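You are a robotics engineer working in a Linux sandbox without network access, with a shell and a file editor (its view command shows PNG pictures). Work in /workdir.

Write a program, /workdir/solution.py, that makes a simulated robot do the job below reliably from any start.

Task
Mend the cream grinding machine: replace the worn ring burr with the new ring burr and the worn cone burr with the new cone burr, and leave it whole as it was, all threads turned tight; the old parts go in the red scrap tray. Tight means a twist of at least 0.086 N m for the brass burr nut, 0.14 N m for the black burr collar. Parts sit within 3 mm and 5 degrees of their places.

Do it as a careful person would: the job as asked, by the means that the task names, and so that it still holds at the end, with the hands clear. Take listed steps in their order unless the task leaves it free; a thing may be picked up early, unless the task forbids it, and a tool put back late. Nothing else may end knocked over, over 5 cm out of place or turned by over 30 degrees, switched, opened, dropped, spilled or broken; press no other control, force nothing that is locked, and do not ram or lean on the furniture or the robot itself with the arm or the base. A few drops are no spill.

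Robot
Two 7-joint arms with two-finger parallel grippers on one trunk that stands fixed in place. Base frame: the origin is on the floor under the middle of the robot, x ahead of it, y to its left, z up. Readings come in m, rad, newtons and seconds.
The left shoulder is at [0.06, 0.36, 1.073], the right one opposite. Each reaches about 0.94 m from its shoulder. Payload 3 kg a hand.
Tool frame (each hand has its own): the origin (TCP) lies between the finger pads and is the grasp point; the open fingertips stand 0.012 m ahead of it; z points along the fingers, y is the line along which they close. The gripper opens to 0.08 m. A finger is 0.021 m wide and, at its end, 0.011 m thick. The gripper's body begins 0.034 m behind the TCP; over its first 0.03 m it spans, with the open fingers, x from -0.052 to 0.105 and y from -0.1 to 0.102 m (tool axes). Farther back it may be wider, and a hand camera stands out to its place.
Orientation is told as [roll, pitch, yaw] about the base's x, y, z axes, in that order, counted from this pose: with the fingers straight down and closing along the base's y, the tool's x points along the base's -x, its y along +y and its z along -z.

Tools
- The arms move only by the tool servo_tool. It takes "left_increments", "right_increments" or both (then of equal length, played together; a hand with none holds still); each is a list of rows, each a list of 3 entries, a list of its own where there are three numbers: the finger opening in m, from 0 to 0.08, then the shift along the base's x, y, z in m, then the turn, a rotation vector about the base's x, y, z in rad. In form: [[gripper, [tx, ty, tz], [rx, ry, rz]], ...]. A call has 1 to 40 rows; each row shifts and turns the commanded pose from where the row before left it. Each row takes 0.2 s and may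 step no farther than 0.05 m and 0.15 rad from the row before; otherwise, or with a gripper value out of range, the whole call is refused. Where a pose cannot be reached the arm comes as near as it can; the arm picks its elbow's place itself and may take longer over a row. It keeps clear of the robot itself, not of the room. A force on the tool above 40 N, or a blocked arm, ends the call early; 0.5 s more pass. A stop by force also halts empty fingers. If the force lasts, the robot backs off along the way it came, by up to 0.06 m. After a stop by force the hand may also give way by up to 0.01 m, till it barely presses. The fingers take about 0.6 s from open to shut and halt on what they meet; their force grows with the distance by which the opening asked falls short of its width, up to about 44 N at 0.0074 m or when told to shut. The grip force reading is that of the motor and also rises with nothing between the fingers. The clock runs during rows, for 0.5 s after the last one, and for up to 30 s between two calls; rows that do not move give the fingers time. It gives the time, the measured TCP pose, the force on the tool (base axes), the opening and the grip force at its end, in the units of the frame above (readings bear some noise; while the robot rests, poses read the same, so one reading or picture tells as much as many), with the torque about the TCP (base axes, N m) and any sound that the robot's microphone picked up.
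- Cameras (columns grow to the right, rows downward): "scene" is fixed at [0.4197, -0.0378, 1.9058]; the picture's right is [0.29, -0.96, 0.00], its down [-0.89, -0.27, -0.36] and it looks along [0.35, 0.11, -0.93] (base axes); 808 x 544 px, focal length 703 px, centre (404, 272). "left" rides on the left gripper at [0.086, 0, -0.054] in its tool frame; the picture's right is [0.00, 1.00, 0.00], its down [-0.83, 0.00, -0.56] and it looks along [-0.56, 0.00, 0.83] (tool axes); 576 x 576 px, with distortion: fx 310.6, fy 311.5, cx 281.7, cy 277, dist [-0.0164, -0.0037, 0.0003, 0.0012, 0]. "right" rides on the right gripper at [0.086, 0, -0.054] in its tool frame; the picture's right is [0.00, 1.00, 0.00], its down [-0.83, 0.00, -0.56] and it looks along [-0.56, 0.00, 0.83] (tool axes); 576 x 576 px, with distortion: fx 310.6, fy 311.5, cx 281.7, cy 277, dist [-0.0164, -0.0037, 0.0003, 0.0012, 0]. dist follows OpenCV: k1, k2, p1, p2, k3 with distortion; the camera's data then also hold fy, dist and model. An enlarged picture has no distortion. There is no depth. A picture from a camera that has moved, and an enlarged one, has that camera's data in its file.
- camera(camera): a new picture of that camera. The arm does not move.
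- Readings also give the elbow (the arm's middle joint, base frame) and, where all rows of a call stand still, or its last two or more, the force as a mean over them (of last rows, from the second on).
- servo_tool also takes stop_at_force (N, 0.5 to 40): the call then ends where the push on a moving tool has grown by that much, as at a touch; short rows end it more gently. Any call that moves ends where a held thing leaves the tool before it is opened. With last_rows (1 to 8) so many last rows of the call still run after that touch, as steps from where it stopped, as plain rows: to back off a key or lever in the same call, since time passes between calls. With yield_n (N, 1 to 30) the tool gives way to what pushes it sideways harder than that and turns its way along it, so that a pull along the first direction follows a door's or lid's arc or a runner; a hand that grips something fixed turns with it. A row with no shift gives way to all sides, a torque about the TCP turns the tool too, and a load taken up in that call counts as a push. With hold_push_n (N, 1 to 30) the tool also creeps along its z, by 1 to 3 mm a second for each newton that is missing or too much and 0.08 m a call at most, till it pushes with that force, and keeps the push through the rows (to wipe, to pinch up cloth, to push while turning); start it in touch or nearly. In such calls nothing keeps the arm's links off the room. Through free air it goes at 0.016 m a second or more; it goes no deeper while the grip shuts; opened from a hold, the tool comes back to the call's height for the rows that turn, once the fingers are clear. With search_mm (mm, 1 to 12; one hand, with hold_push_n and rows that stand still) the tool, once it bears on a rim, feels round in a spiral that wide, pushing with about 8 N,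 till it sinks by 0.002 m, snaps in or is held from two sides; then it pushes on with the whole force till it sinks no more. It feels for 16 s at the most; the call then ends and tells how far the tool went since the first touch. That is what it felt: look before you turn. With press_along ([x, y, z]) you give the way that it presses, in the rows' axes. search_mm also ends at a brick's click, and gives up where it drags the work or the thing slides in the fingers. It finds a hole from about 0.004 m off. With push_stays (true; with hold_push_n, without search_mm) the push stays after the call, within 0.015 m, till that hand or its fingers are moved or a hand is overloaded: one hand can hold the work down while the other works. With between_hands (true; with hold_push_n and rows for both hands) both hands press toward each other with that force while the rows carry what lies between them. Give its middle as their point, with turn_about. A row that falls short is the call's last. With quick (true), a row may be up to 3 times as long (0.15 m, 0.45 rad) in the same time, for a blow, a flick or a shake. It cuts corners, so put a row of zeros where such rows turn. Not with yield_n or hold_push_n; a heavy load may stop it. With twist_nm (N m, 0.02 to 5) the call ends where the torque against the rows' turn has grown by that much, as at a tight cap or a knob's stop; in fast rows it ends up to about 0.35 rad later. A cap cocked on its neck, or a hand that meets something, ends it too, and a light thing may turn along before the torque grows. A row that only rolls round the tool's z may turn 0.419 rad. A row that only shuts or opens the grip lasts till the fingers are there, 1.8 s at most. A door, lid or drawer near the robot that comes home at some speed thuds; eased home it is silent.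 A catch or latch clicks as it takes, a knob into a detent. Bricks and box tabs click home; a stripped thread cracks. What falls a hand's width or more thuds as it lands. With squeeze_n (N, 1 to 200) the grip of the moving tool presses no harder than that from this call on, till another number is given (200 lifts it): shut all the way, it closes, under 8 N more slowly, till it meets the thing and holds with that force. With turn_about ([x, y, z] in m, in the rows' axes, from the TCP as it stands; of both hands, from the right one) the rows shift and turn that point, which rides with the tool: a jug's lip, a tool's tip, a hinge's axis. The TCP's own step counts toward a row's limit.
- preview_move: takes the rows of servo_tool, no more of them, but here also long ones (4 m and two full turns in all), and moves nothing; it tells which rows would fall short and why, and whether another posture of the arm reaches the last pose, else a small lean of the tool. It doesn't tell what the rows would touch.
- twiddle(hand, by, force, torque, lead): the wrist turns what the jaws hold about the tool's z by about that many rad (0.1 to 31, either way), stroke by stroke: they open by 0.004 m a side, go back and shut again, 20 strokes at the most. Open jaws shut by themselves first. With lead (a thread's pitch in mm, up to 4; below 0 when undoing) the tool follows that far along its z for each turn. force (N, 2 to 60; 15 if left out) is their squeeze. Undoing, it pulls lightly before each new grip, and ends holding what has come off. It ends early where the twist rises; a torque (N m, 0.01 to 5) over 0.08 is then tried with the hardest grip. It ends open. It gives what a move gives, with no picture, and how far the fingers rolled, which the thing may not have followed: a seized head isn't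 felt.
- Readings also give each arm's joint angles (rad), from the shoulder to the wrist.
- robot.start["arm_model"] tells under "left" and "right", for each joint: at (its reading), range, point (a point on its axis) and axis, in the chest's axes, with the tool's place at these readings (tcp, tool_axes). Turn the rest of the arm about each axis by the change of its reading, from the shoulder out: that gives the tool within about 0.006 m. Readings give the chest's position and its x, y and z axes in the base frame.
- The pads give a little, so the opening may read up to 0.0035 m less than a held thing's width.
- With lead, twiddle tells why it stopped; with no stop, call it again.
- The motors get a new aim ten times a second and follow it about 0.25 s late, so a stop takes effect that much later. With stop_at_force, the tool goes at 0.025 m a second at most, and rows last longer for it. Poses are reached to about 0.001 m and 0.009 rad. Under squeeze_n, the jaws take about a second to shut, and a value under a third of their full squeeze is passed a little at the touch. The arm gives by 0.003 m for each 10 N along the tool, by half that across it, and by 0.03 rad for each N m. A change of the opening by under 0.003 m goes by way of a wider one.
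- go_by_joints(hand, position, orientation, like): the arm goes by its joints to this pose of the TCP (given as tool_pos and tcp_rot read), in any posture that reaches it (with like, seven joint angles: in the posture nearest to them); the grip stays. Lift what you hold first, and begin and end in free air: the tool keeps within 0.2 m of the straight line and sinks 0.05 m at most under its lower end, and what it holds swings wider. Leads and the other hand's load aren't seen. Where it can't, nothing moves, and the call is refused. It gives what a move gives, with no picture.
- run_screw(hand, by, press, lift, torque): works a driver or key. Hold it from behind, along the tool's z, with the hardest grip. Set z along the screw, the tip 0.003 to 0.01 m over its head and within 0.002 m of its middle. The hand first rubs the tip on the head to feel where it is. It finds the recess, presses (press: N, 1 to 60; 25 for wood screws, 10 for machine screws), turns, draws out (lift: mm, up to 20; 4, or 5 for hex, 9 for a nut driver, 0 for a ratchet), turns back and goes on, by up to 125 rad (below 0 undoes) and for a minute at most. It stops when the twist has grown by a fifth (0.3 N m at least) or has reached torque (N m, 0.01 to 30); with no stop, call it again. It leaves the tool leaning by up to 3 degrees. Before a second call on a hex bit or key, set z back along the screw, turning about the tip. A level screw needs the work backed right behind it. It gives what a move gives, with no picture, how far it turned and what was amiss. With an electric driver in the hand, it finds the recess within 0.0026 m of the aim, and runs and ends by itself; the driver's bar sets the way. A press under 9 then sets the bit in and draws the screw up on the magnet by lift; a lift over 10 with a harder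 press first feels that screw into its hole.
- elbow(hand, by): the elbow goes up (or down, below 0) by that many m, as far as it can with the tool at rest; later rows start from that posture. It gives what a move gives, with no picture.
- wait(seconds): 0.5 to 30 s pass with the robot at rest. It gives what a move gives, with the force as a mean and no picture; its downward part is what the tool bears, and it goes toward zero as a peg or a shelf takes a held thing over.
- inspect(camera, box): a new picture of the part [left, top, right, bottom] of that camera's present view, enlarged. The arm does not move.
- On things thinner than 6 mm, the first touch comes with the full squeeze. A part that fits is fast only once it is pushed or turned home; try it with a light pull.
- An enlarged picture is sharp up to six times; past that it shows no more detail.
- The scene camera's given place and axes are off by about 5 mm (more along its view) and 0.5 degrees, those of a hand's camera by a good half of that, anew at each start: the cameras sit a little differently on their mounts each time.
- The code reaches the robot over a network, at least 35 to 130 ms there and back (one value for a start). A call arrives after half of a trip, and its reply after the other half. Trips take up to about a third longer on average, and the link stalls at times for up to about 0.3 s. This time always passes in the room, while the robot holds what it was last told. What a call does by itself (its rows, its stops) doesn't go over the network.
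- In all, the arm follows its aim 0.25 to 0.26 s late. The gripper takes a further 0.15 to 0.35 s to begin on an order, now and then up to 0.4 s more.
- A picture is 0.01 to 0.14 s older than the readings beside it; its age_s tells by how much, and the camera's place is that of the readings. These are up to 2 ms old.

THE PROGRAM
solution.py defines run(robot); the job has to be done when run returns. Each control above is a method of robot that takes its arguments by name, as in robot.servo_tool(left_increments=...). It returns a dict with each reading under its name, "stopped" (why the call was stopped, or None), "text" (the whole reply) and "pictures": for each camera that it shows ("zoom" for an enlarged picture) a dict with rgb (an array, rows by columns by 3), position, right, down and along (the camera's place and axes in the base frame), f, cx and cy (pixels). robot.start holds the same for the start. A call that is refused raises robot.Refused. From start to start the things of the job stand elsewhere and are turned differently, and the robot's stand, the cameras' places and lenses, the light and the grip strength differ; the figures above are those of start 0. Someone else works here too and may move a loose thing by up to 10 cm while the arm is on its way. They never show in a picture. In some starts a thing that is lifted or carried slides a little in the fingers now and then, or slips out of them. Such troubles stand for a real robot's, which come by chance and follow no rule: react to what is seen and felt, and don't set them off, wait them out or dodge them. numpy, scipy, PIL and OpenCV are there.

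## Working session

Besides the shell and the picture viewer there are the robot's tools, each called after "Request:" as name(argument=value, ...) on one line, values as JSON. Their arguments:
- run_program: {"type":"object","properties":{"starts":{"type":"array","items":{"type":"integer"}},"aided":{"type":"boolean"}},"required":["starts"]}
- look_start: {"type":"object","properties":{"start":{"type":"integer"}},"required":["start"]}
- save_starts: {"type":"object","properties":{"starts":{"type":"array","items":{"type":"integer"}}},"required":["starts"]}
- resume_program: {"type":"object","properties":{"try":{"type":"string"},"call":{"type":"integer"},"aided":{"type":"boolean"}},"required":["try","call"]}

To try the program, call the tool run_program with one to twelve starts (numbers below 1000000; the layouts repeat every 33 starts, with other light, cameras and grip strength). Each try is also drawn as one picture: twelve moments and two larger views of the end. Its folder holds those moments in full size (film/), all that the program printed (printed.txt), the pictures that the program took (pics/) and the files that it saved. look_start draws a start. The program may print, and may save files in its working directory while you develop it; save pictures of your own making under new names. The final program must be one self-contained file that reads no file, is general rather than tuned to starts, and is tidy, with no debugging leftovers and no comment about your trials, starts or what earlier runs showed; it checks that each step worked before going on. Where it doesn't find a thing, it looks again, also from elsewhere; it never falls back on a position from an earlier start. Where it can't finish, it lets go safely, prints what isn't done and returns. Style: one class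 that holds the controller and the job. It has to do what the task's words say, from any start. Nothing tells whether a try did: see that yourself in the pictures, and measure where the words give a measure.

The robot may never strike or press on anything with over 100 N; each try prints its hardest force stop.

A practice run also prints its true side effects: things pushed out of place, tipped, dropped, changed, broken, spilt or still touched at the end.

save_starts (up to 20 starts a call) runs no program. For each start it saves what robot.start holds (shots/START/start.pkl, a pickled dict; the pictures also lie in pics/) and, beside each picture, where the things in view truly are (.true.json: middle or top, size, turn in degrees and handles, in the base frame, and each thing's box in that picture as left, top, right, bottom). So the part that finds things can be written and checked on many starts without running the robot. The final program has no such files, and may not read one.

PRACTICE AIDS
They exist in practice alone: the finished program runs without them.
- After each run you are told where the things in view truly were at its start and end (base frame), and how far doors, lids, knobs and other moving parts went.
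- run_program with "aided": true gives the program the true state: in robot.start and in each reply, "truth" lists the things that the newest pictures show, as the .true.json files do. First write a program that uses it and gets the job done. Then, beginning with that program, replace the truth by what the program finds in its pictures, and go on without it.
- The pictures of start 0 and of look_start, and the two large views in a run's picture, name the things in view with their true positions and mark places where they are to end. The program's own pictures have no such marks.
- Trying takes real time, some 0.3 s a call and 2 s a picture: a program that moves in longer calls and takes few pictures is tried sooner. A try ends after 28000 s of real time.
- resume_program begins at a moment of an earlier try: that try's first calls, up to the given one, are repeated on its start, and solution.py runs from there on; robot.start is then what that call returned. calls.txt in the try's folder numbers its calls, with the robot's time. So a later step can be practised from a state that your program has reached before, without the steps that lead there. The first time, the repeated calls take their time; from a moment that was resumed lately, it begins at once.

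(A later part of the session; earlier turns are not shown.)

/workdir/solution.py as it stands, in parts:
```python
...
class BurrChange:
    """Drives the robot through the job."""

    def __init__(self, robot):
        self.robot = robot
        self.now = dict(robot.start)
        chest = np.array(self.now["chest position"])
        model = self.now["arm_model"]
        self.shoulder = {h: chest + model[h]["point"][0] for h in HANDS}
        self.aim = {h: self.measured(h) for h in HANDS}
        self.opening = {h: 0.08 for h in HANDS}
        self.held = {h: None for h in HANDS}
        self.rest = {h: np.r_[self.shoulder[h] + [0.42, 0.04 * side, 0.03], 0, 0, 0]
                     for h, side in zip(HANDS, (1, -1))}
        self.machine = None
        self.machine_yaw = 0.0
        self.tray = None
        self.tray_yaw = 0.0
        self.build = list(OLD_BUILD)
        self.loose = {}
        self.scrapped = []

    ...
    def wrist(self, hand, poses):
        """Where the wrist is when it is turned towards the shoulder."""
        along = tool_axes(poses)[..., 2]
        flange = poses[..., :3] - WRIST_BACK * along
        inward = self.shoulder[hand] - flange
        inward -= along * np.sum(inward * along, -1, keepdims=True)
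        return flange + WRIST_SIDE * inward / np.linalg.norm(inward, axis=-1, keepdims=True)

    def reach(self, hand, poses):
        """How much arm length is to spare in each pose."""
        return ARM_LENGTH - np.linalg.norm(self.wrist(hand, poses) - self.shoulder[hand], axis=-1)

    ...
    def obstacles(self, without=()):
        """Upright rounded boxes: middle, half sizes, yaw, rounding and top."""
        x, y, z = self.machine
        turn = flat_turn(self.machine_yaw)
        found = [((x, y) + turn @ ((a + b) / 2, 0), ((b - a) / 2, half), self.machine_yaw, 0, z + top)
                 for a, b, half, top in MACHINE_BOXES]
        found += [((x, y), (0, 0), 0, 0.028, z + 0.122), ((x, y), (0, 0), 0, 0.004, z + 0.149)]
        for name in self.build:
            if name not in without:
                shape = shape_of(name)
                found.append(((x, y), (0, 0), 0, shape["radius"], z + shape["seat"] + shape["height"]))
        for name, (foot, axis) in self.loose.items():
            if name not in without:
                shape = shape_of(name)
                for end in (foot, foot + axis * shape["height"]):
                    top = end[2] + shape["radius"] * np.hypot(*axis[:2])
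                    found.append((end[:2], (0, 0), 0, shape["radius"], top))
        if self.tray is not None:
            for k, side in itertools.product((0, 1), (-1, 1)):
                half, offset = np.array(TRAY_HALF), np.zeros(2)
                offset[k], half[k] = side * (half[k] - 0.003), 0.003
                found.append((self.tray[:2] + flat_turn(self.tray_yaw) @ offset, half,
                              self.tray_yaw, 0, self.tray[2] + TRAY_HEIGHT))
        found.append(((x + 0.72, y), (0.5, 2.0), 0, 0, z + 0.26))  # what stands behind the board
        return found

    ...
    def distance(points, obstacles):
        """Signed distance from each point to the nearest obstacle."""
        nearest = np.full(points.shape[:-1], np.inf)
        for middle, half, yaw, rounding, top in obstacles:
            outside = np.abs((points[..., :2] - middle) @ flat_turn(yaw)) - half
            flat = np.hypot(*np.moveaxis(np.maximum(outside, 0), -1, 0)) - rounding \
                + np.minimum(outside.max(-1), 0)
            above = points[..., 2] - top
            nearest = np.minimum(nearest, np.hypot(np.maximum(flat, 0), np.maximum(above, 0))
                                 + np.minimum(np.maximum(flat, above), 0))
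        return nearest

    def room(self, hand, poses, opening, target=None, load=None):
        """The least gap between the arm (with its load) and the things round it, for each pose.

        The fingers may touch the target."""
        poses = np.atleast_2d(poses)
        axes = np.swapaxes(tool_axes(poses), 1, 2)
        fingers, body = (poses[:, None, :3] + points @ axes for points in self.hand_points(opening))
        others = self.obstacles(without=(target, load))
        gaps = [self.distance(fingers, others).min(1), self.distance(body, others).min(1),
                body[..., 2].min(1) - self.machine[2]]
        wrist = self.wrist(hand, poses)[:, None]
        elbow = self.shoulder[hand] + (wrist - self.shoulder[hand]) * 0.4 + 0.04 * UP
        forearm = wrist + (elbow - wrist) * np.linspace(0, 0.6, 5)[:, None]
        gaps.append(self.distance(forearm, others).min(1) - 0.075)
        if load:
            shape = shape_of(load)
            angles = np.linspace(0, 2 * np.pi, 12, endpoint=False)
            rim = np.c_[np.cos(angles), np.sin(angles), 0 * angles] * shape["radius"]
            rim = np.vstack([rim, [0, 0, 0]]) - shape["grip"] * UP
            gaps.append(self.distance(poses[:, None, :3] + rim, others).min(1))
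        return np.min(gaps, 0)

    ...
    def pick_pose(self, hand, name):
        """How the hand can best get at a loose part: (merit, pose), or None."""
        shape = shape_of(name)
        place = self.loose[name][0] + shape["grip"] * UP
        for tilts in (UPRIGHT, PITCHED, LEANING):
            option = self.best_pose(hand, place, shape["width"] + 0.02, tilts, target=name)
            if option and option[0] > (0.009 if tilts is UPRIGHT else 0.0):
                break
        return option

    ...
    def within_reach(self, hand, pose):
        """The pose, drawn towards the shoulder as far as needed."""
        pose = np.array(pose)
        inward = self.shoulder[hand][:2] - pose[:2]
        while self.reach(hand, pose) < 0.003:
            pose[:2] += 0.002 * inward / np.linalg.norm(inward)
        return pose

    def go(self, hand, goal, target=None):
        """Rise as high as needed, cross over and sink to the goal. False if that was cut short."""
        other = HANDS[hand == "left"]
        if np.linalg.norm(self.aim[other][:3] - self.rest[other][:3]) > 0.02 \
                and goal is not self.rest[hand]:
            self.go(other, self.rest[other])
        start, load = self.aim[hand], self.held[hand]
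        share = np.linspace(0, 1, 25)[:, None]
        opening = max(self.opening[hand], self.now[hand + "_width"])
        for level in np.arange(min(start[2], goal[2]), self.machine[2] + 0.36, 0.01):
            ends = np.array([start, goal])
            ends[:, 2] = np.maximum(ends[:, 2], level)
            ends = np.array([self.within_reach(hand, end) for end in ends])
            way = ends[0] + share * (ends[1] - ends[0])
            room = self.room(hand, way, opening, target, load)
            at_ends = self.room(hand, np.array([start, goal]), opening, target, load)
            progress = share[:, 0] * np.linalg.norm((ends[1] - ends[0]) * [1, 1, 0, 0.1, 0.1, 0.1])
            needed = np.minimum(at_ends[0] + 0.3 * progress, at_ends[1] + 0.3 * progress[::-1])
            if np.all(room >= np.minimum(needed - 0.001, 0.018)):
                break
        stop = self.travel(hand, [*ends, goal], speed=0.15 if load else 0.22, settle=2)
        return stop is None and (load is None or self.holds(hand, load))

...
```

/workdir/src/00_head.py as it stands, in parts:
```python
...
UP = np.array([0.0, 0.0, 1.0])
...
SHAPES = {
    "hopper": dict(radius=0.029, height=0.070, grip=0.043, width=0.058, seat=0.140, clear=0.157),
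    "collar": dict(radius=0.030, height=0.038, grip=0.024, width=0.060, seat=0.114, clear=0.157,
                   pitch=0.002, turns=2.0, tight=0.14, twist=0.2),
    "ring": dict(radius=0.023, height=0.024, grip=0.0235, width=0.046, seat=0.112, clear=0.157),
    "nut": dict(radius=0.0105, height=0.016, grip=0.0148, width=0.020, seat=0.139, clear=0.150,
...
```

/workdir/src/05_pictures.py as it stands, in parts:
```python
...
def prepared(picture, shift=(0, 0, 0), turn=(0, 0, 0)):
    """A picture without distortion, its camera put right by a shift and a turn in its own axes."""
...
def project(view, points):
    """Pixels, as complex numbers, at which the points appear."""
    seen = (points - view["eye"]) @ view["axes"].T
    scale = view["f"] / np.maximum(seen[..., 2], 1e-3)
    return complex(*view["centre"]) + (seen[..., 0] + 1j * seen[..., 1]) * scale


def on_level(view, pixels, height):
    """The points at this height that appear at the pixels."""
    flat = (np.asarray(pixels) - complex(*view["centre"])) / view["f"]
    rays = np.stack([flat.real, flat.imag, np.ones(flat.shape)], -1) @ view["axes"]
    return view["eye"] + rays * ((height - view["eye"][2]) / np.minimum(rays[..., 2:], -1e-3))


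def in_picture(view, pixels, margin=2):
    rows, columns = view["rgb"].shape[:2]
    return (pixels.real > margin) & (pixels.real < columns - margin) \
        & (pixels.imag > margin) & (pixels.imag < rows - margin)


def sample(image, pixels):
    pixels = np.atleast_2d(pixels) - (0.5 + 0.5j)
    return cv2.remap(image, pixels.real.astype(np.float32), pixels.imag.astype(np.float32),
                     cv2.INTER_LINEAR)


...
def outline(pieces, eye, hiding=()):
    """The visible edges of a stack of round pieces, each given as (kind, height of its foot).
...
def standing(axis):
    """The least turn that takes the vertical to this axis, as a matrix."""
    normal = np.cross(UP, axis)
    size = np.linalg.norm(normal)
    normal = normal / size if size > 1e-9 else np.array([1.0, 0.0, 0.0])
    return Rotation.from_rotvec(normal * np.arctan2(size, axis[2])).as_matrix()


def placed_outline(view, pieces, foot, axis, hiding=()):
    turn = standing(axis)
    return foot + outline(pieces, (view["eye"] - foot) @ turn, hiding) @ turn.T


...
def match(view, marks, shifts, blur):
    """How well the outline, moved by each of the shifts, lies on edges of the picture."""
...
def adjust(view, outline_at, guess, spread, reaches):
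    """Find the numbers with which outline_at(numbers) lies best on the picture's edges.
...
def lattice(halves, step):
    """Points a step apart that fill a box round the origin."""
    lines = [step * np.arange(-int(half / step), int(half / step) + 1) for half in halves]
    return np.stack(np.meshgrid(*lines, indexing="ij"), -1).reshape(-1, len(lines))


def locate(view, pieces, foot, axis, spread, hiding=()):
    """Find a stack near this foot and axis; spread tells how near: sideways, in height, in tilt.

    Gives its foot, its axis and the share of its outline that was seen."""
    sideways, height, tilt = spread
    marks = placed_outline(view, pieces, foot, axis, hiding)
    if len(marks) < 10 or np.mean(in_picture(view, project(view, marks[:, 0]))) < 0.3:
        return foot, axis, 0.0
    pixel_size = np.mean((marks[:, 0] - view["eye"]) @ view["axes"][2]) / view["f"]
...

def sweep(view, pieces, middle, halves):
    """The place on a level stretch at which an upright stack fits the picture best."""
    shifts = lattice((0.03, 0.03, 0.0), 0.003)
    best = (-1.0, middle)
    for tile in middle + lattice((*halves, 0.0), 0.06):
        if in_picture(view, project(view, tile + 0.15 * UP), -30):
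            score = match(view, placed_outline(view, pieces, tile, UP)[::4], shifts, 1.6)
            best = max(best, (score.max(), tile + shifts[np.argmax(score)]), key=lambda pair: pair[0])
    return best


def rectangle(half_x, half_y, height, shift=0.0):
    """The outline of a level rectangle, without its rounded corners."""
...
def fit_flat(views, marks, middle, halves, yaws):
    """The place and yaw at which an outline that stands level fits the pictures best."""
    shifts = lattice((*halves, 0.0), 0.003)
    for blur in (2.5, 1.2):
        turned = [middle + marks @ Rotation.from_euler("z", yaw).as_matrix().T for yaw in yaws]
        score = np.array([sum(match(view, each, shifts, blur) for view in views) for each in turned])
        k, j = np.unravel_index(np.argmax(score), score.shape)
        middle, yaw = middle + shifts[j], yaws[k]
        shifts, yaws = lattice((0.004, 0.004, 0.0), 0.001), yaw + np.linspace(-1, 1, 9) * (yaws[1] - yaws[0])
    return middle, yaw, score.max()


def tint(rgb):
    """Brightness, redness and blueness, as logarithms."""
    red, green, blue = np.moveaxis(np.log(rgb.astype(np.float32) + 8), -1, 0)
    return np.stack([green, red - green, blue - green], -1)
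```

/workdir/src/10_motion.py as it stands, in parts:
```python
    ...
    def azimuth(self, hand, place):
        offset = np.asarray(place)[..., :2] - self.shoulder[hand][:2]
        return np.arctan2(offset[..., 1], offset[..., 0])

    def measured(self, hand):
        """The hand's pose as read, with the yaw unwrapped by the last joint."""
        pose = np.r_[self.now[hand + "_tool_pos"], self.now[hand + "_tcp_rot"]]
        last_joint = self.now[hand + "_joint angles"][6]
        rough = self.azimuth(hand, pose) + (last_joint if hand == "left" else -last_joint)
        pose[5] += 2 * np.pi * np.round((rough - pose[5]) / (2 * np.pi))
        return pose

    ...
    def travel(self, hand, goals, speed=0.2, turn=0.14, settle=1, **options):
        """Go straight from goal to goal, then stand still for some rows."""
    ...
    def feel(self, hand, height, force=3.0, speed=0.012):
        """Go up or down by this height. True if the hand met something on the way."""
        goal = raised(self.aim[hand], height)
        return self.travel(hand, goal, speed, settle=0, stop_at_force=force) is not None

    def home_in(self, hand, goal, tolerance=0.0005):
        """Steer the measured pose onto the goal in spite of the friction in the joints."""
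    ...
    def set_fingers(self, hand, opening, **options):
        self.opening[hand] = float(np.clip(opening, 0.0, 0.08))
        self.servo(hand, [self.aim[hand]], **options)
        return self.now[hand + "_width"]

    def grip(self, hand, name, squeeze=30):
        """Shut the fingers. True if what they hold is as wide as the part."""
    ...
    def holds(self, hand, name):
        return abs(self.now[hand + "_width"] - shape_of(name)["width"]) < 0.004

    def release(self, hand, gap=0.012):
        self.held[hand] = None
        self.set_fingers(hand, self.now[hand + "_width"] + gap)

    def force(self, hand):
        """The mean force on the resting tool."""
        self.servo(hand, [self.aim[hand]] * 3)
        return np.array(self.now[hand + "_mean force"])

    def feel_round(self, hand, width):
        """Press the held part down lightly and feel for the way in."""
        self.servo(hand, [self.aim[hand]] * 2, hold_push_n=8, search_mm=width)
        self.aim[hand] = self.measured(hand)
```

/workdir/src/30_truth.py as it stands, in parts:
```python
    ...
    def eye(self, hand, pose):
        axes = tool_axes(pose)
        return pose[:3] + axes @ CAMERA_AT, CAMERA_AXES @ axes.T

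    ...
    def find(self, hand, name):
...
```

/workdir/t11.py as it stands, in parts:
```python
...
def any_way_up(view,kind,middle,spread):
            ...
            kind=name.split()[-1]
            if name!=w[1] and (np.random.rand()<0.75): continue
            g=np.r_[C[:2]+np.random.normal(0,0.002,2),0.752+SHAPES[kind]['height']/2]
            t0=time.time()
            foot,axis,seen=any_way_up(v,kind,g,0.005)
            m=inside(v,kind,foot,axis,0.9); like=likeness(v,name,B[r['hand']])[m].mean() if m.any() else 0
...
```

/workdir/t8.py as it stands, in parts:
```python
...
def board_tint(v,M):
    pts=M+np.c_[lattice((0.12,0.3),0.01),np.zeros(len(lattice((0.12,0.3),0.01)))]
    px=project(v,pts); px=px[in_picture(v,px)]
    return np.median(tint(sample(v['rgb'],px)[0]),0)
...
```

View /workdir/v/a1.png

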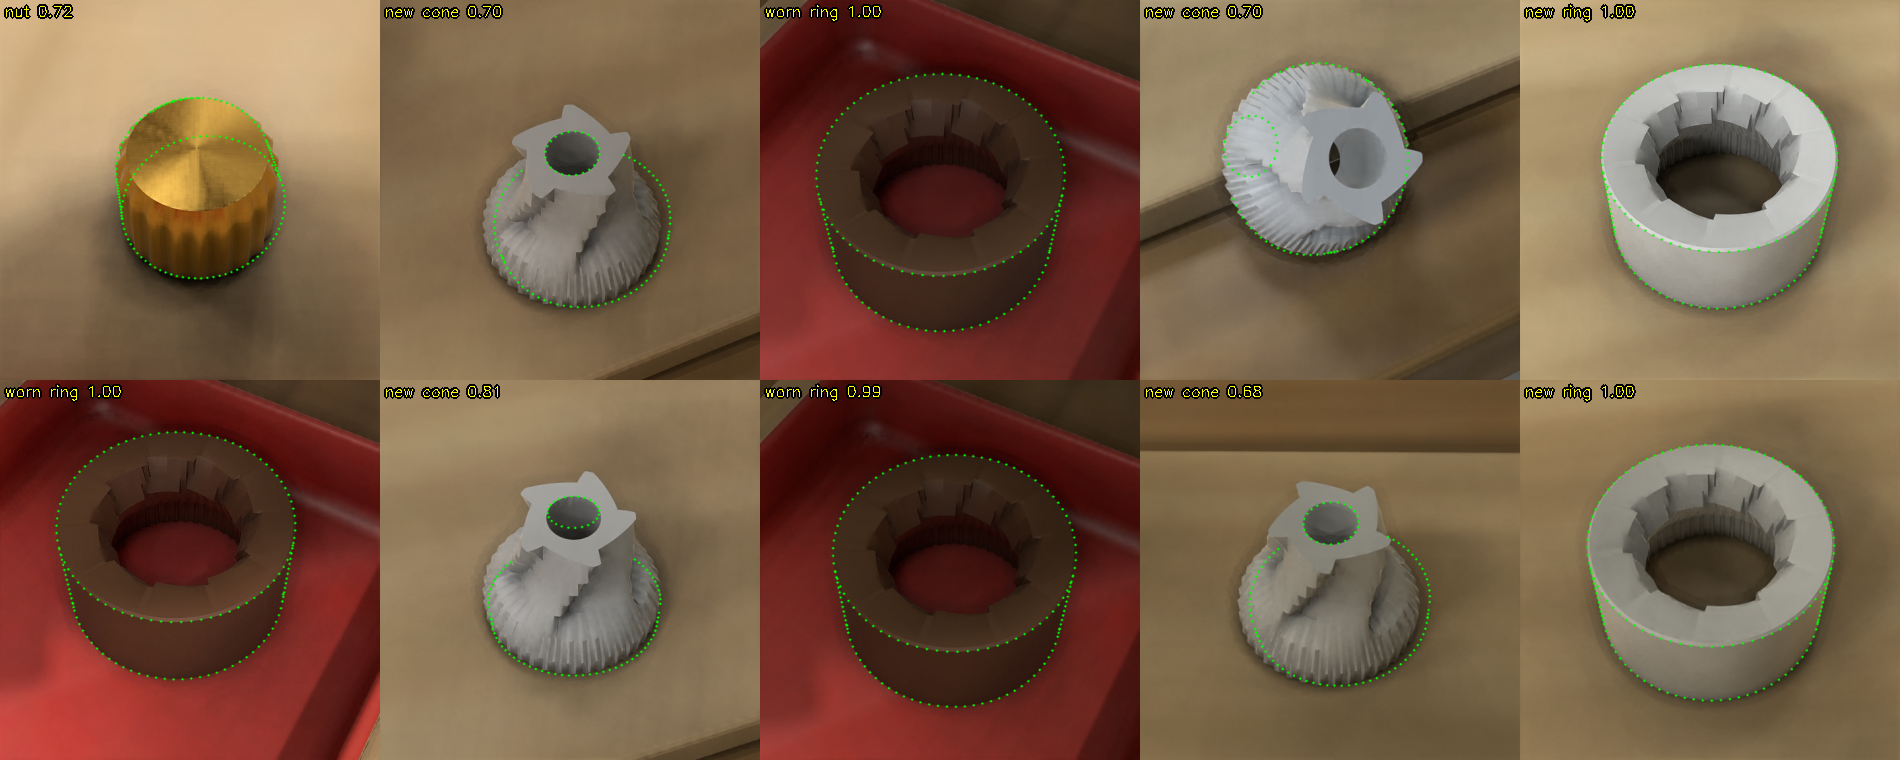

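```bash
cd /workdir && python3 - <<'EOF'
s=open('/workdir/src/05_pictures.py').read()
a=s.index('def locate(');b=s.index('def sweep(')
s=s[:a]+'''def coarseness(view, marks):
    """The blur (px) with which to look for an outline, and the step (m) that goes with it."""
    size = np.std(project(view, marks[:, 0]))
    blur = 5.0 if size > 60 else 2.5 if size > 25 else 1.2
    return blur, 1.3 * blur * np.mean((marks[:, 0] - view["eye"]) @ view["axes"][2]) / view["f"]


def locate(view, pieces, foot, axis, spread, hiding=()):
    """Find a stack near this foot and axis; spread tells how near: sideways, in height, in tilt.

    Gives its foot, its axis and the share of its outline that was seen."""
    turn = standing(axis)
    points = outline(pieces, (view["eye"] - foot) @ turn, hiding)
    if len(points) < 10 or np.mean(in_picture(view, project(view, foot + points[:, 0] @ turn.T))) < 0.3:
        return foot, axis, 0.0
    middle = np.mean(points[:, 0, 2]) * UP
    pivot = foot + turn @ middle

    def leaning(numbers):
        return turn @ Rotation.from_rotvec([*numbers[3:], 0]).as_matrix()

    def placed(numbers, points):
        return pivot + numbers[:3] + (points - middle) @ leaning(numbers).T

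    sigmas = np.array(spread)[[0, 0, 1, 2, 2]]
    blur, step = coarseness(view, placed(np.zeros(5), points))
    shifts = lattice(2.5 * sigmas[:3], max(step, (np.prod(5 * sigmas[:3]) / 12000) ** (1 / 3)))
    leans = lattice(2 * sigmas[3:], max(1.2 * step / np.std(points[:, 0], 0).max(), sigmas[3] / 1.01))
    score = np.array([match(view, placed(np.r_[0, 0, 0, lean], points[::2]), shifts, blur)
                      for lean in (leans if sigmas[3] > 0.05 else [(0, 0)])])
    k, j = np.unravel_index(np.argmax(score - 0.004 * np.sum((shifts / sigmas[:3]) ** 2, 1)), score.shape)
    guess = np.r_[shifts[j], leans[k] if sigmas[3] > 0.05 else (0, 0)]
    for reaches in ((2.4, 2.4, 1.6), (1.6, 1.0, 0.6)):
        points = outline(pieces, middle + (view["eye"] - pivot - guess[:3]) @ leaning(guess), hiding)
        guess, seen = adjust(view, lambda numbers: placed(numbers, points), guess, sigmas,
                             np.maximum(blur * np.array(reaches), 2.0))
    return placed(guess, np.zeros(3)), leaning(guess)[:, 2], seen


def locate_any_way_up(view, kind, middle, spread):
    """Like locate, for a part that may lie in any way about this middle."""
    piece, half = [(kind, 0.0)], SHAPES[kind]["height"] / 2
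    blur, step = coarseness(view, placed_outline(view, piece, middle, UP))
    shifts = lattice((2 * spread, 2 * spread, 0.0), max(1.3 * step, spread / 6)) @ view["axes"]
    heights = np.linspace(1, -1, 160)
    bearings = 2.4 * np.arange(160)
    tried = []
    for axis in np.c_[np.sqrt(1 - heights ** 2)[:, None] * np.c_[np.cos(bearings), np.sin(bearings)], heights]:
        foot = middle - half * axis
        score = match(view, placed_outline(view, piece, foot, axis)[::2], shifts, 1.6 * blur)
        tried.append((score.max() + 0.03 * axis[2], foot + shifts[np.argmax(score)], axis))
    tried.sort(key=lambda each: -each[0])
    found = [locate(view, piece, foot, axis, (0.002, 0.003, 0.09)) for _, foot, axis in tried[:12]]
    foot, axis, _ = max(found, key=lambda each: each[2] + 0.03 * each[1][2])
    return locate(view, piece, foot, axis, (0.002, 0.002, 0.09))


'''+s[b:]
open('/workdir/src/05_pictures.py','w').write(s)
s=open('/workdir/t11.py').read()
s=s.replace("=any_way_up(v,kind,g,0.005)","=locate_any_way_up(v,kind,g,0.005)").replace("rand()<0.75","rand()<0.9")
open('/workdir/t11.py','w').write(s)
EOF
(python3 t11.py 0 > o1 & python3 t11.py 1 > o2; wait); cat o1 o2
```

```text
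runs/013_start12 new ring [-0.48  0.19  0.55  0.14  0.44  0.98] 25 3.9
+collar            n=  5 mean [ 0.21  0.49 -0.42  0.17  0.27  0.94] sd [0.35 0.32 0.11 0.04 0.02 0.02] max [0.9 0.9 0.5 0.2 0.3] minseen 0.92
      min like 0.25
+hopper            n=  5 mean [0.03 0.11 0.01 0.21 0.59 0.96] sd [0.42 0.4  0.21 0.04 0.04 0.01] max [0.7 0.7 0.4 0.3 0.6] minseen 0.95
      min like 0.55
+new cone          n=  5 mean [-0.4  -0.04  0.22  0.67  0.61  0.93] sd [0.42 0.69 0.3  0.31 0.1  0.04] max [0.9 1.3 0.6 1.1 0.7] minseen 0.86
      min like 0.42
+new ring          n=  5 mean [-0.19  0.06 -0.03  0.29  0.52  0.99] sd [0.32 0.12 0.33 0.1  0.11 0.01] max [0.6 0.2 0.6 0.4 0.7] minseen 0.98
      min like 0.43
+nut               n=  5 mean [-0.05 -0.11 -0.32  0.77  0.51  0.94] sd [0.42 0.18 0.19 0.16 0.07 0.01] max [0.7 0.3 0.6 1.  0.6] minseen 0.93
      min like 0.4
+worn cone         n=  5 mean [-0.27  0.05  0.24  0.74  0.27  0.86] sd [0.5  0.23 0.22 0.21 0.09 0.02] max [0.9 0.5 0.6 1.1 0.4] minseen 0.82
      min like 0.15
+worn ring         n=  5 mean [ 0.09  0.2  -0.16  0.3   0.32  0.98] sd [0.28 0.28 0.12 0.12 0.08 0.01] max [0.4 0.6 0.4 0.4 0.4] minseen 0.97
      min like 0.18
runs/012_start8 worn cone [ -2.71   8.06   4.43 131.69   0.     0.9 ] 0 3.6
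runs/013_start1 worn cone [  7.76   7.58   4.53 130.96   0.     0.93] 0 4.0
runs/013_start1 new cone [-0.91  0.31  0.47 -0.48  0.57  0.76] 39 4.8
runs/013_start17 worn cone [  2.98   8.47   3.74 132.24   0.     0.92] 0 4.2
runs/013_start22 worn cone [  4.37   8.33   3.8  130.37   0.     0.93] 0 6.6
+collar            n=  5 mean [-0.09  0.32 -0.43  0.12  0.26  0.94] sd [0.25 0.24 0.15 0.07 0.04 0.01] max [0.5 0.6 0.6 0.2 0.3] minseen 0.92
      min like 0.19
+hopper            n=  5 mean [-0.05  0.28 -0.05  0.19  0.5   0.95] sd [0.4  0.25 0.11 0.05 0.07 0.01] max [0.7 0.7 0.2 0.3 0.6] minseen 0.94
      min like 0.38
+new cone          n=  5 mean [-0.64  0.24  0.34  0.21  0.69  0.9 ] sd [0.16 0.06 0.15 0.35 0.07 0.07] max [0.9 0.3 0.5 0.5 0.8] minseen 0.76
      min like 0.57
+new ring          n=  4 mean [ 0.01 -0.06 -0.21  0.37  0.5   1.  ] sd [0.15 0.16 0.09 0.04 0.03 0.  ] max [0.2 0.2 0.3 0.4 0.5] minseen 0.99
      min like 0.46
+nut               n=  5 mean [ 0.25  0.4  -0.36  0.98  0.5   0.92] sd [0.24 0.44 0.31 0.21 0.12 0.04] max [0.6 1.  0.7 1.3 0.6] minseen 0.86
      min like 0.35
+worn cone         n=  5 mean [  2.53   6.42   3.38 105.19   0.05   0.89] sd [ 3.57  3.4   1.52 52.25  0.1   0.06] max [  7.8   8.5   4.5 132.2   0.2] minseen 0.78
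      min like 0.0
+worn ring         n=  5 mean [-0.11  0.4  -0.12  0.32  0.42  0.99] sd [0.36 0.25 0.24 0.05 0.04 0.01] max [0.5 0.8 0.4 0.4 0.5] minseen 0.97
      min like 0.38
```

```bash
cd /workdir && mkdir -p old && cp -r src old/src_aided && cp plantest.py old/ && cat plantest.py && cat > src/00_head.py <<'EOF'
"""Change the ring burr and the cone burr of the grinding machine.

A tool pose is [x, y, z, roll, pitch, yaw] in the base frame, with the yaw not wrapped.
Every part is round, so its place is the middle of its foot and the direction of its axis.
Things are found by laying their known outlines on the edges of a picture.
"""
import itertools

import cv2
import numpy as np
from scipy.spatial.transform import Rotation

HANDS = ("left", "right")
UP = np.array([0.0, 0.0, 1.0])
TOOL_DOWN = np.diag([-1.0, 1.0, -1.0])
ROW_TIME = 0.2

# The robot, in m and rad.
ARM_LENGTH, WRIST_BACK, WRIST_SIDE = 0.7194, 0.207, 0.088
YAW_RANGE = {"left": (-3.45, 1.9), "right": (-1.9, 3.45)}  # from the line shoulder - hand
LOW_PITCH_RANGE = (-0.45, 0.75)  # how far the hand can lean close to a table
FINGER_TIP = 0.012
UPRIGHT = [(0.0, 0.0)]  # choices of the tool's roll and pitch
SLIGHT = UPRIGHT + [(0.0, -0.15), (0.0, 0.15), (-0.15, 0.0), (0.15, 0.0)]
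PITCHED = [(0.0, pitch / 10) for pitch in range(-5, 6)]
LEANING = [(roll / 10, pitch / 10) for roll in range(-3, 4) for pitch in range(-6, 7)]

# Parts, in m and N m. grip: height of the TCP over the foot; width: between the pads;
# seat: height of the foot over the machine's foot; clear: the same where it is just free of
# the machine; pitch and turns: its thread; twists: those to tighten it with, the best first.
SHAPES = {
    "hopper": dict(radius=0.029, height=0.070, grip=0.043, width=0.058, seat=0.140, clear=0.157),
    "collar": dict(radius=0.030, height=0.038, grip=0.024, width=0.060, seat=0.114, clear=0.157,
                   pitch=0.002, turns=2, twists=(0.22, 0.19, 0.17)),
    "ring": dict(radius=0.023, height=0.024, grip=0.0235, width=0.046, seat=0.112, clear=0.157),
    "nut": dict(radius=0.0105, height=0.016, grip=0.0148, width=0.020, seat=0.139, clear=0.150,
                pitch=0.001, turns=6, twists=(0.16, 0.13, 0.11)),
    "cone": dict(radius=0.016, height=0.024, grip=0.026, width=0.020, seat=0.115, clear=0.150),
}
OLD_BUILD = ("worn cone", "nut", "worn ring", "collar", "hopper")
NEW_BUILD = ("new cone", "nut", "new ring", "collar", "hopper")
BARE_MACHINE = [("seat", 0.112), ("shaft", 0.112)]

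# Half sections in mm: radius, height, and how the circle at that corner shows in a picture.
HIDDEN, SHARP, ROUNDED = range(3)
PROFILES = {
    "hopper": ((0, 0, 0), (24.2, 0.5, 1), (24.2, 12, 0), (29, 22, 2), (29, 62.4, 1), (29, 68.5, 1),
               (27.5, 70, 1), (0, 70, 0)),
    "collar": ((27, 0, 0), (29.8, 0, 1), (29.8, 37, 1), (28.9, 38, 1), (25.5, 38, 1), (24.5, 37, 1),
               (24.5, 26, 0), (19, 26, 1), (19, 22, 1), (27, 22, 0)),
    "ring": ((17, 0, 0), (23, 0.5, 1), (23, 23.5, 1), (16, 24, 0), (12, 10, 0)),
    "nut": ((0, 0, 0), (10.4, 0.6, 1), (10.5, 11.7, 2), (8.95, 15, 1), (0, 16, 0)),
    "cone": ((4.4, 0, 0), (15.5, 0, 1), (15.8, 4.2, 2), (9, 12, 0), (8, 24, 0), (4.4, 24, 1)),
    "seat": ((0, 0, 0), (27, 0, 1), (27, 9, 1), (26, 10, 1), (24.4, 10, 1), (23.3, 9, 1),
             (23.3, 1, 0), (0, 1, 0)),
    "shaft": ((0, 0, 0), (11.9, 2.8, 1), (4, 3, 1), (4, 25, 1), (3, 25, 1), (3, 35, 1), (2, 36, 1),
              (0, 36, 0)),
}
# Brightness, redness and blueness against those of the board: the mean and its spread.
TINTS = {
    "new": ((-0.15, -0.10, 0.20), (0.45, 0.05, 0.07)),
    "worn": ((-1.45, 0.26, -0.02), (0.4, 0.15, 0.1)),
    "nut": ((-0.55, 0.13, -0.58), (0.45, 0.08, 0.16)),
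    "collar": ((-1.45, 0.02, -0.03), (0.4, 0.08, 0.13)),
    "hopper": ((-1.0, 0.10, 0.07), (0.35, 0.12, 0.1)),
}
# Boxes of the machine round its shaft (the spout is at -x): x from and to, y from and to, height.
MACHINE_BOXES = ((-0.054, 0.051, -0.056, 0.051, 0.112), (-0.089, 0.053, -0.053, 0.053, 0.013),
                 (-0.082, -0.05, -0.012, 0.012, 0.104))
BOARD_HALF, BOARD_THICKNESS = (0.155, 0.34), 0.012
TRAY_HALF, TRAY_HEIGHT, TRAY_FLOOR = (0.05, 0.07), 0.026, 0.004


def rotation(pose):
    return Rotation.from_euler("xyz", np.asarray(pose)[..., 3:])


def tool_axes(pose):
    """Matrices whose columns are the tool's x, y and z in the base frame."""
    return rotation(pose).as_matrix() @ TOOL_DOWN


def raised(pose, height):
    pose = np.array(pose, float)
    pose[..., 2] += height
    return pose


def turned(angle):
    """The matrix of a turn about the vertical."""
    return Rotation.from_euler("z", angle).as_matrix()


def standing(axis):
    """The least turn that takes the vertical to this axis, as a matrix."""
    normal = np.cross(UP, axis)
    size = np.linalg.norm(normal)
    normal = normal / size if size > 1e-9 else np.array([1.0, 0.0, 0.0])
    return Rotation.from_rotvec(normal * np.arctan2(size, axis[2])).as_matrix()


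def lean_of(axis):
    return np.arctan2(np.hypot(*axis[:2]), axis[2])


def lattice(halves, step):
    """Points a step apart that fill a box round the origin."""
    lines = [step * np.arange(-int(half / step), int(half / step) + 1) for half in halves]
    return np.stack(np.meshgrid(*lines, indexing="ij"), -1).reshape(-1, len(lines))


def within(points, middle, yaw, halves):
    """Which of the points lie over a level rectangle."""
    return np.all(np.abs((points - middle) @ turned(yaw))[..., :2] < halves, -1)


def kind_of(name):
    return name.split()[-1]


def shape_of(name):
    return SHAPES[kind_of(name)]


def stack_of(names):
    """Parts at their seats, as pieces for an outline."""
    return [(kind_of(name), shape_of(name)["seat"]) for name in names]


def surface(name, foot, axis):
    """Points round the corners of a part."""
    angles = np.linspace(0, 2 * np.pi, 24, endpoint=False)
    points = [np.c_[r * np.cos(angles), r * np.sin(angles), z + 0 * angles]
              for r, z, _ in PROFILES[kind_of(name)]]
    return foot + np.vstack(points) / 1000 @ standing(axis).T
EOF
python3 - <<'EOF'
s=open('/workdir/src/05_pictures.py').read()
import re
def cut(s,name):
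    a=s.index('def '+name+'('); b=s.find('\ndef ',a)
    return s[:a]+(s[b+1:] if b>0 else '')
s=cut(s,'standing'); s=cut(s,'lattice')
s=s.replace('''Rotation.from_euler("z", yaw).as_matrix().T for yaw in yaws]''','''turned(yaw).T for yaw in yaws]''').replace("        turned = [middle","        outlines = [middle").replace("for each in turned]","for each in outlines]")
open('/workdir/src/05_pictures.py','w').write(s)
EOF
sed -n '/^def sweep/,$p' src/05_pictures.py
```

```text
import pickle, json, time, numpy as np, solution as S
np.set_printoptions(precision=3,suppress=True,linewidth=200)
class R: Refused=Exception
for i in range(33):
    r=R(); r.start=pickle.load(open(f'shots/{i}/start.pkl','rb'))
    T={}
    for c in ['scene','left','right']:
        for t in json.load(open(f'shots/{i}/pics/000_{c}.true.json'))['things']: T[t['name']]=t
    j=S.BurrChange(r); j.truth=T
    j.machine=j.true_foot('collar')-0.114*S.UP; j.tray=np.array(T['scrap']['top'])-0.004*S.UP
    for n in('new ring','new cone'): j.loose[n]=(j.true_foot(n),S.UP)
    t0=time.time(); out=[]
    f=j.fitters(); h=f[-1]
    for n in reversed(S.OLD_BUILD):
        j.build.remove(n)
        if n.startswith('worn'):
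            if h!='right':
                p=j.free_spot(h,n,['right']); out.append(('stage',(p-np.r_[j.machine,0,0,0])[[0,1,5]].round(2).tolist()))
            p=j.tray_pose('right',n); j.scrapped.append(n)
        else: p=j.free_spot(h,n,f)
        if p is None: out.append((n,None)); continue
        j.loose[n]=(p[:3]-S.shape_of(n)['grip']*S.UP,S.UP); out.append((n,(p-np.r_[j.machine,0,0,0])[[0,1,4,5]].round(3).tolist()))
    o2=[]
    for n in S.NEW_BUILD:
        o={hh[0]:j.pick_pose(hh,n) for hh in S.HANDS}
        o2.append((n,{k:(round(float(v[0]),3),v[1][3:5].round(1).tolist()) for k,v in o.items() if v}))
        j.loose.pop(n); j.build.append(n)
    print(i,j.machine[:2],f,f'{time.time()-t0:.1f}s',[o for o in out if o[0].startswith("worn")] if i<6 or any(o[1] is None for o in out) else '','\n     ',o2)
def sweep(view, pieces, middle, halves):
    """The place on a level stretch at which an upright stack fits the picture best."""
    shifts = lattice((0.03, 0.03, 0.0), 0.003)
    best = (-1.0, middle)
    for tile in middle + lattice((*halves, 0.0), 0.06):
        if in_picture(view, project(view, tile + 0.15 * UP), -30):
            score = match(view, placed_outline(view, pieces, tile, UP)[::4], shifts, 1.6)
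            best = max(best, (score.max(), tile + shifts[np.argmax(score)]), key=lambda pair: pair[0])
    return best


def rectangle(half_x, half_y, height, shift=0.0):
    """The outline of a level rectangle, without its rounded corners."""
    marks = []
    for side, share in itertools.product((-1, 1), np.linspace(-0.85, 0.85, 24)):
        marks.append([(shift + side * half_x, s * half_y, height) for s in (share, share + 0.01)])
        marks.append([(shift + s * half_x, side * half_y, height) for s in (share, share + 0.01)])
    return np.array(marks)


def fit_flat(views, marks, middle, halves, yaws):
    """The place and yaw at which an outline that stands level fits the pictures best."""
    shifts = lattice((*halves, 0.0), 0.003)
    for blur in (2.5, 1.2):
        outlines = [middle + marks @ turned(yaw).T for yaw in yaws]
        score = np.array([sum(match(view, each, shifts, blur) for view in views) for each in outlines])
        k, j = np.unravel_index(np.argmax(score), score.shape)
        middle, yaw = middle + shifts[j], yaws[k]
        shifts, yaws = lattice((0.004, 0.004, 0.0), 0.001), yaw + np.linspace(-1, 1, 9) * (yaws[1] - yaws[0])
    return middle, yaw, score.max()


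def tint(rgb):
    """Brightness, redness and blueness, as logarithms."""
    red, green, blue = np.moveaxis(np.log(rgb.astype(np.float32) + 8), -1, 0)
    return np.stack([green, red - green, blue - green], -1)
```

```bash
cd /workdir && cat >> src/05_pictures.py <<'EOF'


def covered(view, points):
    """A mask of the pixels inside the hull of the points."""
    pixels = project(view, points)
    mask = np.zeros(view["rgb"].shape[:2], np.uint8)
    cv2.fillConvexPoly(mask, cv2.convexHull(np.c_[pixels.real, pixels.imag].astype(np.int32)), 1)
    return mask > 0


def blobs(likeness, radius):
    """Indices and scores of the round patches of this radius (in cells), the best first."""
    means = []
    for size in (int(radius), int(1.8 * radius)):
        disc = cv2.getStructuringElement(cv2.MORPH_ELLIPSE, (2 * size + 1,) * 2).astype(np.float32)
        means.append(cv2.filter2D(likeness, -1, disc / disc.sum()))
    score = 1.9 * means[0] - 2.0 * means[1]
    peaks = (score == cv2.dilate(score, np.ones((2 * int(radius) + 1,) * 2))) & (score > 0.03)
    return sorted(zip(np.flatnonzero(peaks), score[peaks]), key=lambda pair: -pair[1])


def mount_error(sightings):
    """From several sightings (view, point) of one point: the point, and what is amiss with the
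    camera's place and axes."""
    first = sightings[0][1]
    slopes, misses = [np.diag(1 / np.repeat([0.05, 0.002, 0.004], 3))], [np.zeros(9)]
    for view, point in sightings:
        seen = view["axes"] @ (point - view["eye"])
        ray = seen / np.linalg.norm(seen)
        weight = (np.eye(3) - 0.7 * np.outer(ray, ray)) / (0.0006 * np.linalg.norm(seen))
        slopes.append(weight @ np.hstack([view["axes"], -np.eye(3), np.cross(np.eye(3), seen).T]))
        misses.append(weight @ view["axes"] @ (point - first))
    found = np.linalg.lstsq(np.vstack(slopes), np.concatenate(misses), rcond=None)[0]
    return first + found[:3], found[3:6], found[6:]


class BurrChange:
    """Drives the robot through the job."""

    def __init__(self, robot):
        self.robot = robot
        self.now = dict(robot.start)
        chest = np.array(self.now["chest position"])
        self.shoulder = {h: chest + self.now["arm_model"][h]["point"][0] for h in HANDS}
        self.rest = {h: np.r_[self.shoulder[h] + [0.42, 0.04 * side, 0.03], 0, 0, 0]
                     for h, side in zip(HANDS, (1, -1))}
        self.lens = {camera: prepared(picture) for camera, picture in self.now["pictures"].items()}
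        self.bias = {camera: np.zeros(3) for camera in self.lens}  # makes both hands agree
        self.mount_error = {camera: (np.zeros(3), np.zeros(3)) for camera in self.lens}
        self.board_tint = {}
        self.aim = {h: self.measured(h) for h in HANDS}
        self.mount = {h: ((self.lens[h]["eye"] - self.aim[h][:3]) @ tool_axes(self.aim[h]),
                          self.lens[h]["axes"] @ tool_axes(self.aim[h])) for h in HANDS}
        self.opening = {h: 0.08 for h in HANDS}
        self.held = {h: None for h in HANDS}
        self.in_hand = {}  # foot and axis of the held part, in the tool frame
        self.machine = self.board = self.tray = None
        self.machine_yaw = self.board_yaw = self.tray_yaw = self.hopper_yaw = 0.0
        self.fitted = list(OLD_BUILD)
        self.perched = {}  # foot of a part that is on the shaft but not home or not tight
        self.loose = {}  # foot and axis of the parts that lie about
EOF
python3 - <<'EOF'
s=open('/workdir/src/10_motion.py').read()
s=s.replace('''pose = np.r_[self.now[hand + "_tool_pos"], self.now[hand + "_tcp_rot"]]''','''pose = np.r_[self.now[hand + "_tool_pos"] + self.bias[hand], self.now[hand + "_tcp_rot"]]''')
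open('/workdir/src/10_motion.py','w').write(s)
EOF
cat > src/20_plan.py <<'EOF'

    # ------------------------------------------------------------------ room and reach

    def wrist(self, hand, poses):
        """Where the wrist is when it is turned towards the shoulder."""
        along = tool_axes(poses)[..., 2]
        flange = poses[..., :3] - WRIST_BACK * along
        inward = self.shoulder[hand] - flange
        inward -= along * np.sum(inward * along, -1, keepdims=True)
        return flange + WRIST_SIDE * inward / np.linalg.norm(inward, axis=-1, keepdims=True)

    def reach(self, hand, poses):
        """How much arm length is to spare in each pose."""
        return ARM_LENGTH - np.linalg.norm(self.wrist(hand, poses) - self.shoulder[hand], axis=-1)

    def within_reach(self, hand, pose):
        """The pose, drawn towards the shoulder as far as needed."""
        pose = np.array(pose)
        inward = self.shoulder[hand][:2] - pose[:2]
        while self.reach(hand, pose) < 0.003:
            pose[:2] += 0.002 * inward / np.linalg.norm(inward)
        return pose

    def fitters(self):
        """The hands that can work straight over the shaft."""
        poses = np.array([[*raised(self.machine, height), 0, 0, 0] for height in (0.13, 0.225)])
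        return [hand for hand in HANDS if self.reach(hand, poses).min() > 0.004]

    def turns_of(self, hand, place, count=23):
        return self.azimuth(hand, place) + np.linspace(*YAW_RANGE[hand], count)

    @staticmethod
    def hand_points(poses, opening):
        """Points on the fingers and on the rest of the hand, for each pose."""
        def shell(xs, ys, zs):
            grid = np.array(list(itertools.product(xs, ys, zs)))
            rim = np.isin(grid[:, 0], (xs[0], xs[-1])) | np.isin(grid[:, 1], (ys[0], ys[-1]))
            return grid[rim | (grid[:, 2] == zs[-1])]
        fingers = [(x, side * (opening / 2 + thick * part), z)
                   for z, thick in ((FINGER_TIP, 0.011), (-0.008, 0.017), (-0.022, 0.027))
                   for x in (-0.0105, 0.0, 0.0105) for side in (-1, 1) for part in (0, 1)]
        across = np.linspace(-0.102, 0.102, 11)
        body = np.vstack([shell(np.linspace(-0.052, 0.04, 5), across, [-0.06, -0.034]),
                          shell([-0.056, 0.0, 0.056], across[::2], [-0.15, -0.12, -0.09]),
                          shell([0.06, 0.083, 0.106], [-0.025, 0.0, 0.025], [-0.1, -0.07, -0.034])])
        axes = np.swapaxes(tool_axes(poses), 1, 2)
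        return [poses[:, None, :3] + np.array(points) @ axes for points in (fingers, body)]

    def ground(self, points):
        """The height of the table, the board, the tray's floor or the machine at each point."""
        level = np.full(np.shape(points)[:-1], self.machine[2])
        if self.board is not None:
            level[~within(points, self.board, self.board_yaw, BOARD_HALF)] -= BOARD_THICKNESS
        if self.tray is not None:
            level[within(points, self.tray, self.tray_yaw, TRAY_HALF)] = self.tray[2] + TRAY_FLOOR
        for middle, halves, yaw, _, top in self.machine_boxes()[1::-1]:
            level[within(points, middle, yaw, halves)] = top
        return level

    def machine_boxes(self):
        return [(self.machine + turned(self.machine_yaw) @ ((a + b) / 2, (c + d) / 2, 0),
                 ((b - a) / 2, (d - c) / 2), self.machine_yaw, 0, self.machine[2] + top)
                for a, b, c, d, top in MACHINE_BOXES]

    def obstacles(self, without=()):
        """Upright rounded boxes: middle, half sizes, yaw, rounding and top."""
        found = self.machine_boxes()
        found += [(self.machine, (0, 0), 0, radius, self.machine[2] + top)
                  for radius, top in ((0.028, 0.122), (0.004, 0.149))]
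        parts = {name: (raised(self.machine, shape_of(name)["seat"]), UP) for name in self.fitted}
        parts.update({name: (foot, UP) for name, foot in self.perched.items()}, **self.loose)
        for name, (foot, axis) in parts.items():
            if name not in without:
                shape = shape_of(name)
                found += [(end, (0, 0), 0, shape["radius"], end[2] + shape["radius"] * np.hypot(*axis[:2]))
                          for end in (foot, foot + axis * shape["height"])]
        if self.tray is not None:
            for k, side in itertools.product((0, 1), (-1, 1)):
                halves, offset = np.array(TRAY_HALF), np.zeros(3)
                offset[k], halves[k] = side * (halves[k] - 0.003), 0.003
                found.append((self.tray + turned(self.tray_yaw) @ offset, halves, self.tray_yaw, 0,
                              self.tray[2] + TRAY_HEIGHT))
        behind_board = self.machine + turned(self.machine_yaw) @ (0.72, 0, 0)
        return found + [(behind_board, (0.5, 2.0), self.machine_yaw, 0, self.machine[2] + 0.26)]

    @staticmethod
    def distance(points, obstacles):
        """Signed distance from each point to the nearest obstacle."""
        nearest = np.full(points.shape[:-1], np.inf)
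        for middle, halves, yaw, rounding, top in obstacles:
            outside = np.abs((points - middle) @ turned(yaw))[..., :2] - halves
            flat = np.hypot(*np.moveaxis(np.maximum(outside, 0), -1, 0)) - rounding \
                + np.minimum(outside.max(-1), 0)
            above = points[..., 2] - top
            nearest = np.minimum(nearest, np.hypot(np.maximum(flat, 0), np.maximum(above, 0))
                                 + np.minimum(np.maximum(flat, above), 0))
        return nearest

    def room(self, hand, poses, opening, target=None, load=None):
        """The least gap between the arm (with its load) and the things round it, for each pose.

        The hand may touch the target."""
        poses = np.atleast_2d(poses)
        fingers, body = self.hand_points(poses, opening)
        others = self.obstacles(without=(target, load))
        gaps = [self.distance(fingers, others).min(1), self.distance(body, others).min(1),
                body[..., 2].min(1) - self.machine[2]]
        wrist = self.wrist(hand, poses)[:, None]
        elbow = self.shoulder[hand] + (wrist - self.shoulder[hand]) * 0.4 + 0.04 * UP
        forearm = wrist + (elbow - wrist) * np.linspace(0, 0.6, 5)[:, None]
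        gaps.append(self.distance(forearm, others).min(1) - 0.075)
        if load:
            shape = shape_of(load)
            angles = np.linspace(0, 2 * np.pi, 12, endpoint=False)
            rim = np.c_[np.cos(angles), np.sin(angles), 0 * angles] * shape["radius"]
            rim = np.vstack([rim, [0, 0, 0]]) - shape["grip"] * UP
            gaps.append(self.distance(poses[:, None, :3] + rim, others).min(1))
        return np.min(gaps, 0)

    def poses_at(self, hand, place, opening, tilts=UPRIGHT):
        """Poses with the TCP at this place, or as much higher as the tilt asks for."""
        poses = np.array([[*place, *tilt, yaw] for tilt in tilts for yaw in self.turns_of(hand, place)])
        poses[:, 2] += np.abs(np.sin(poses[:, 3:5])) @ (opening / 2, 0.007)
        return poses

    def handiest(self, hand, poses, opening, target=None, load=None, cost=None):
        """The best of the poses: (merit, pose), or None if none will do."""
        if cost is None:
            cost = np.abs(poses[:, 3:5]) @ (0.05, 0.03) + 0.004 * poses[:, 3:5].any(1)
        spare = np.minimum(self.reach(hand, poses), self.reach(hand, raised(poses, 0.06)))
        poses, cost, spare = (each[spare > 0.004] for each in (poses, cost, spare))
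        if not len(poses):
            return None
        room = self.room(hand, poses, opening, target, load)
        merit = np.minimum(room, 0.018) + 0.3 * np.minimum(spare, 0.015) - cost \
            - 0.0006 * np.abs(poses[:, 5] - self.azimuth(hand, poses))
        merit[room < 0.003] = -np.inf
        best = np.argmax(merit)
        return (merit[best], poses[best]) if np.isfinite(merit[best]) else None

    def pick_pose(self, hand, name):
        """How the hand can best get at a loose part: (merit, pose), or None."""
        shape = shape_of(name)
        foot, axis = self.loose[name]
        opening = shape["width"] + 0.02
        if lean_of(axis) > 0.1:
            return self.righting_pose(hand, name)
        for tilts in (UPRIGHT, PITCHED, LEANING):
            poses = self.poses_at(hand, raised(foot, shape["grip"]), opening, tilts)
            option = self.handiest(hand, poses, opening, target=name)
            if option and option[0] > (0.009 if tilts is UPRIGHT else 0.0):
                break
        return option
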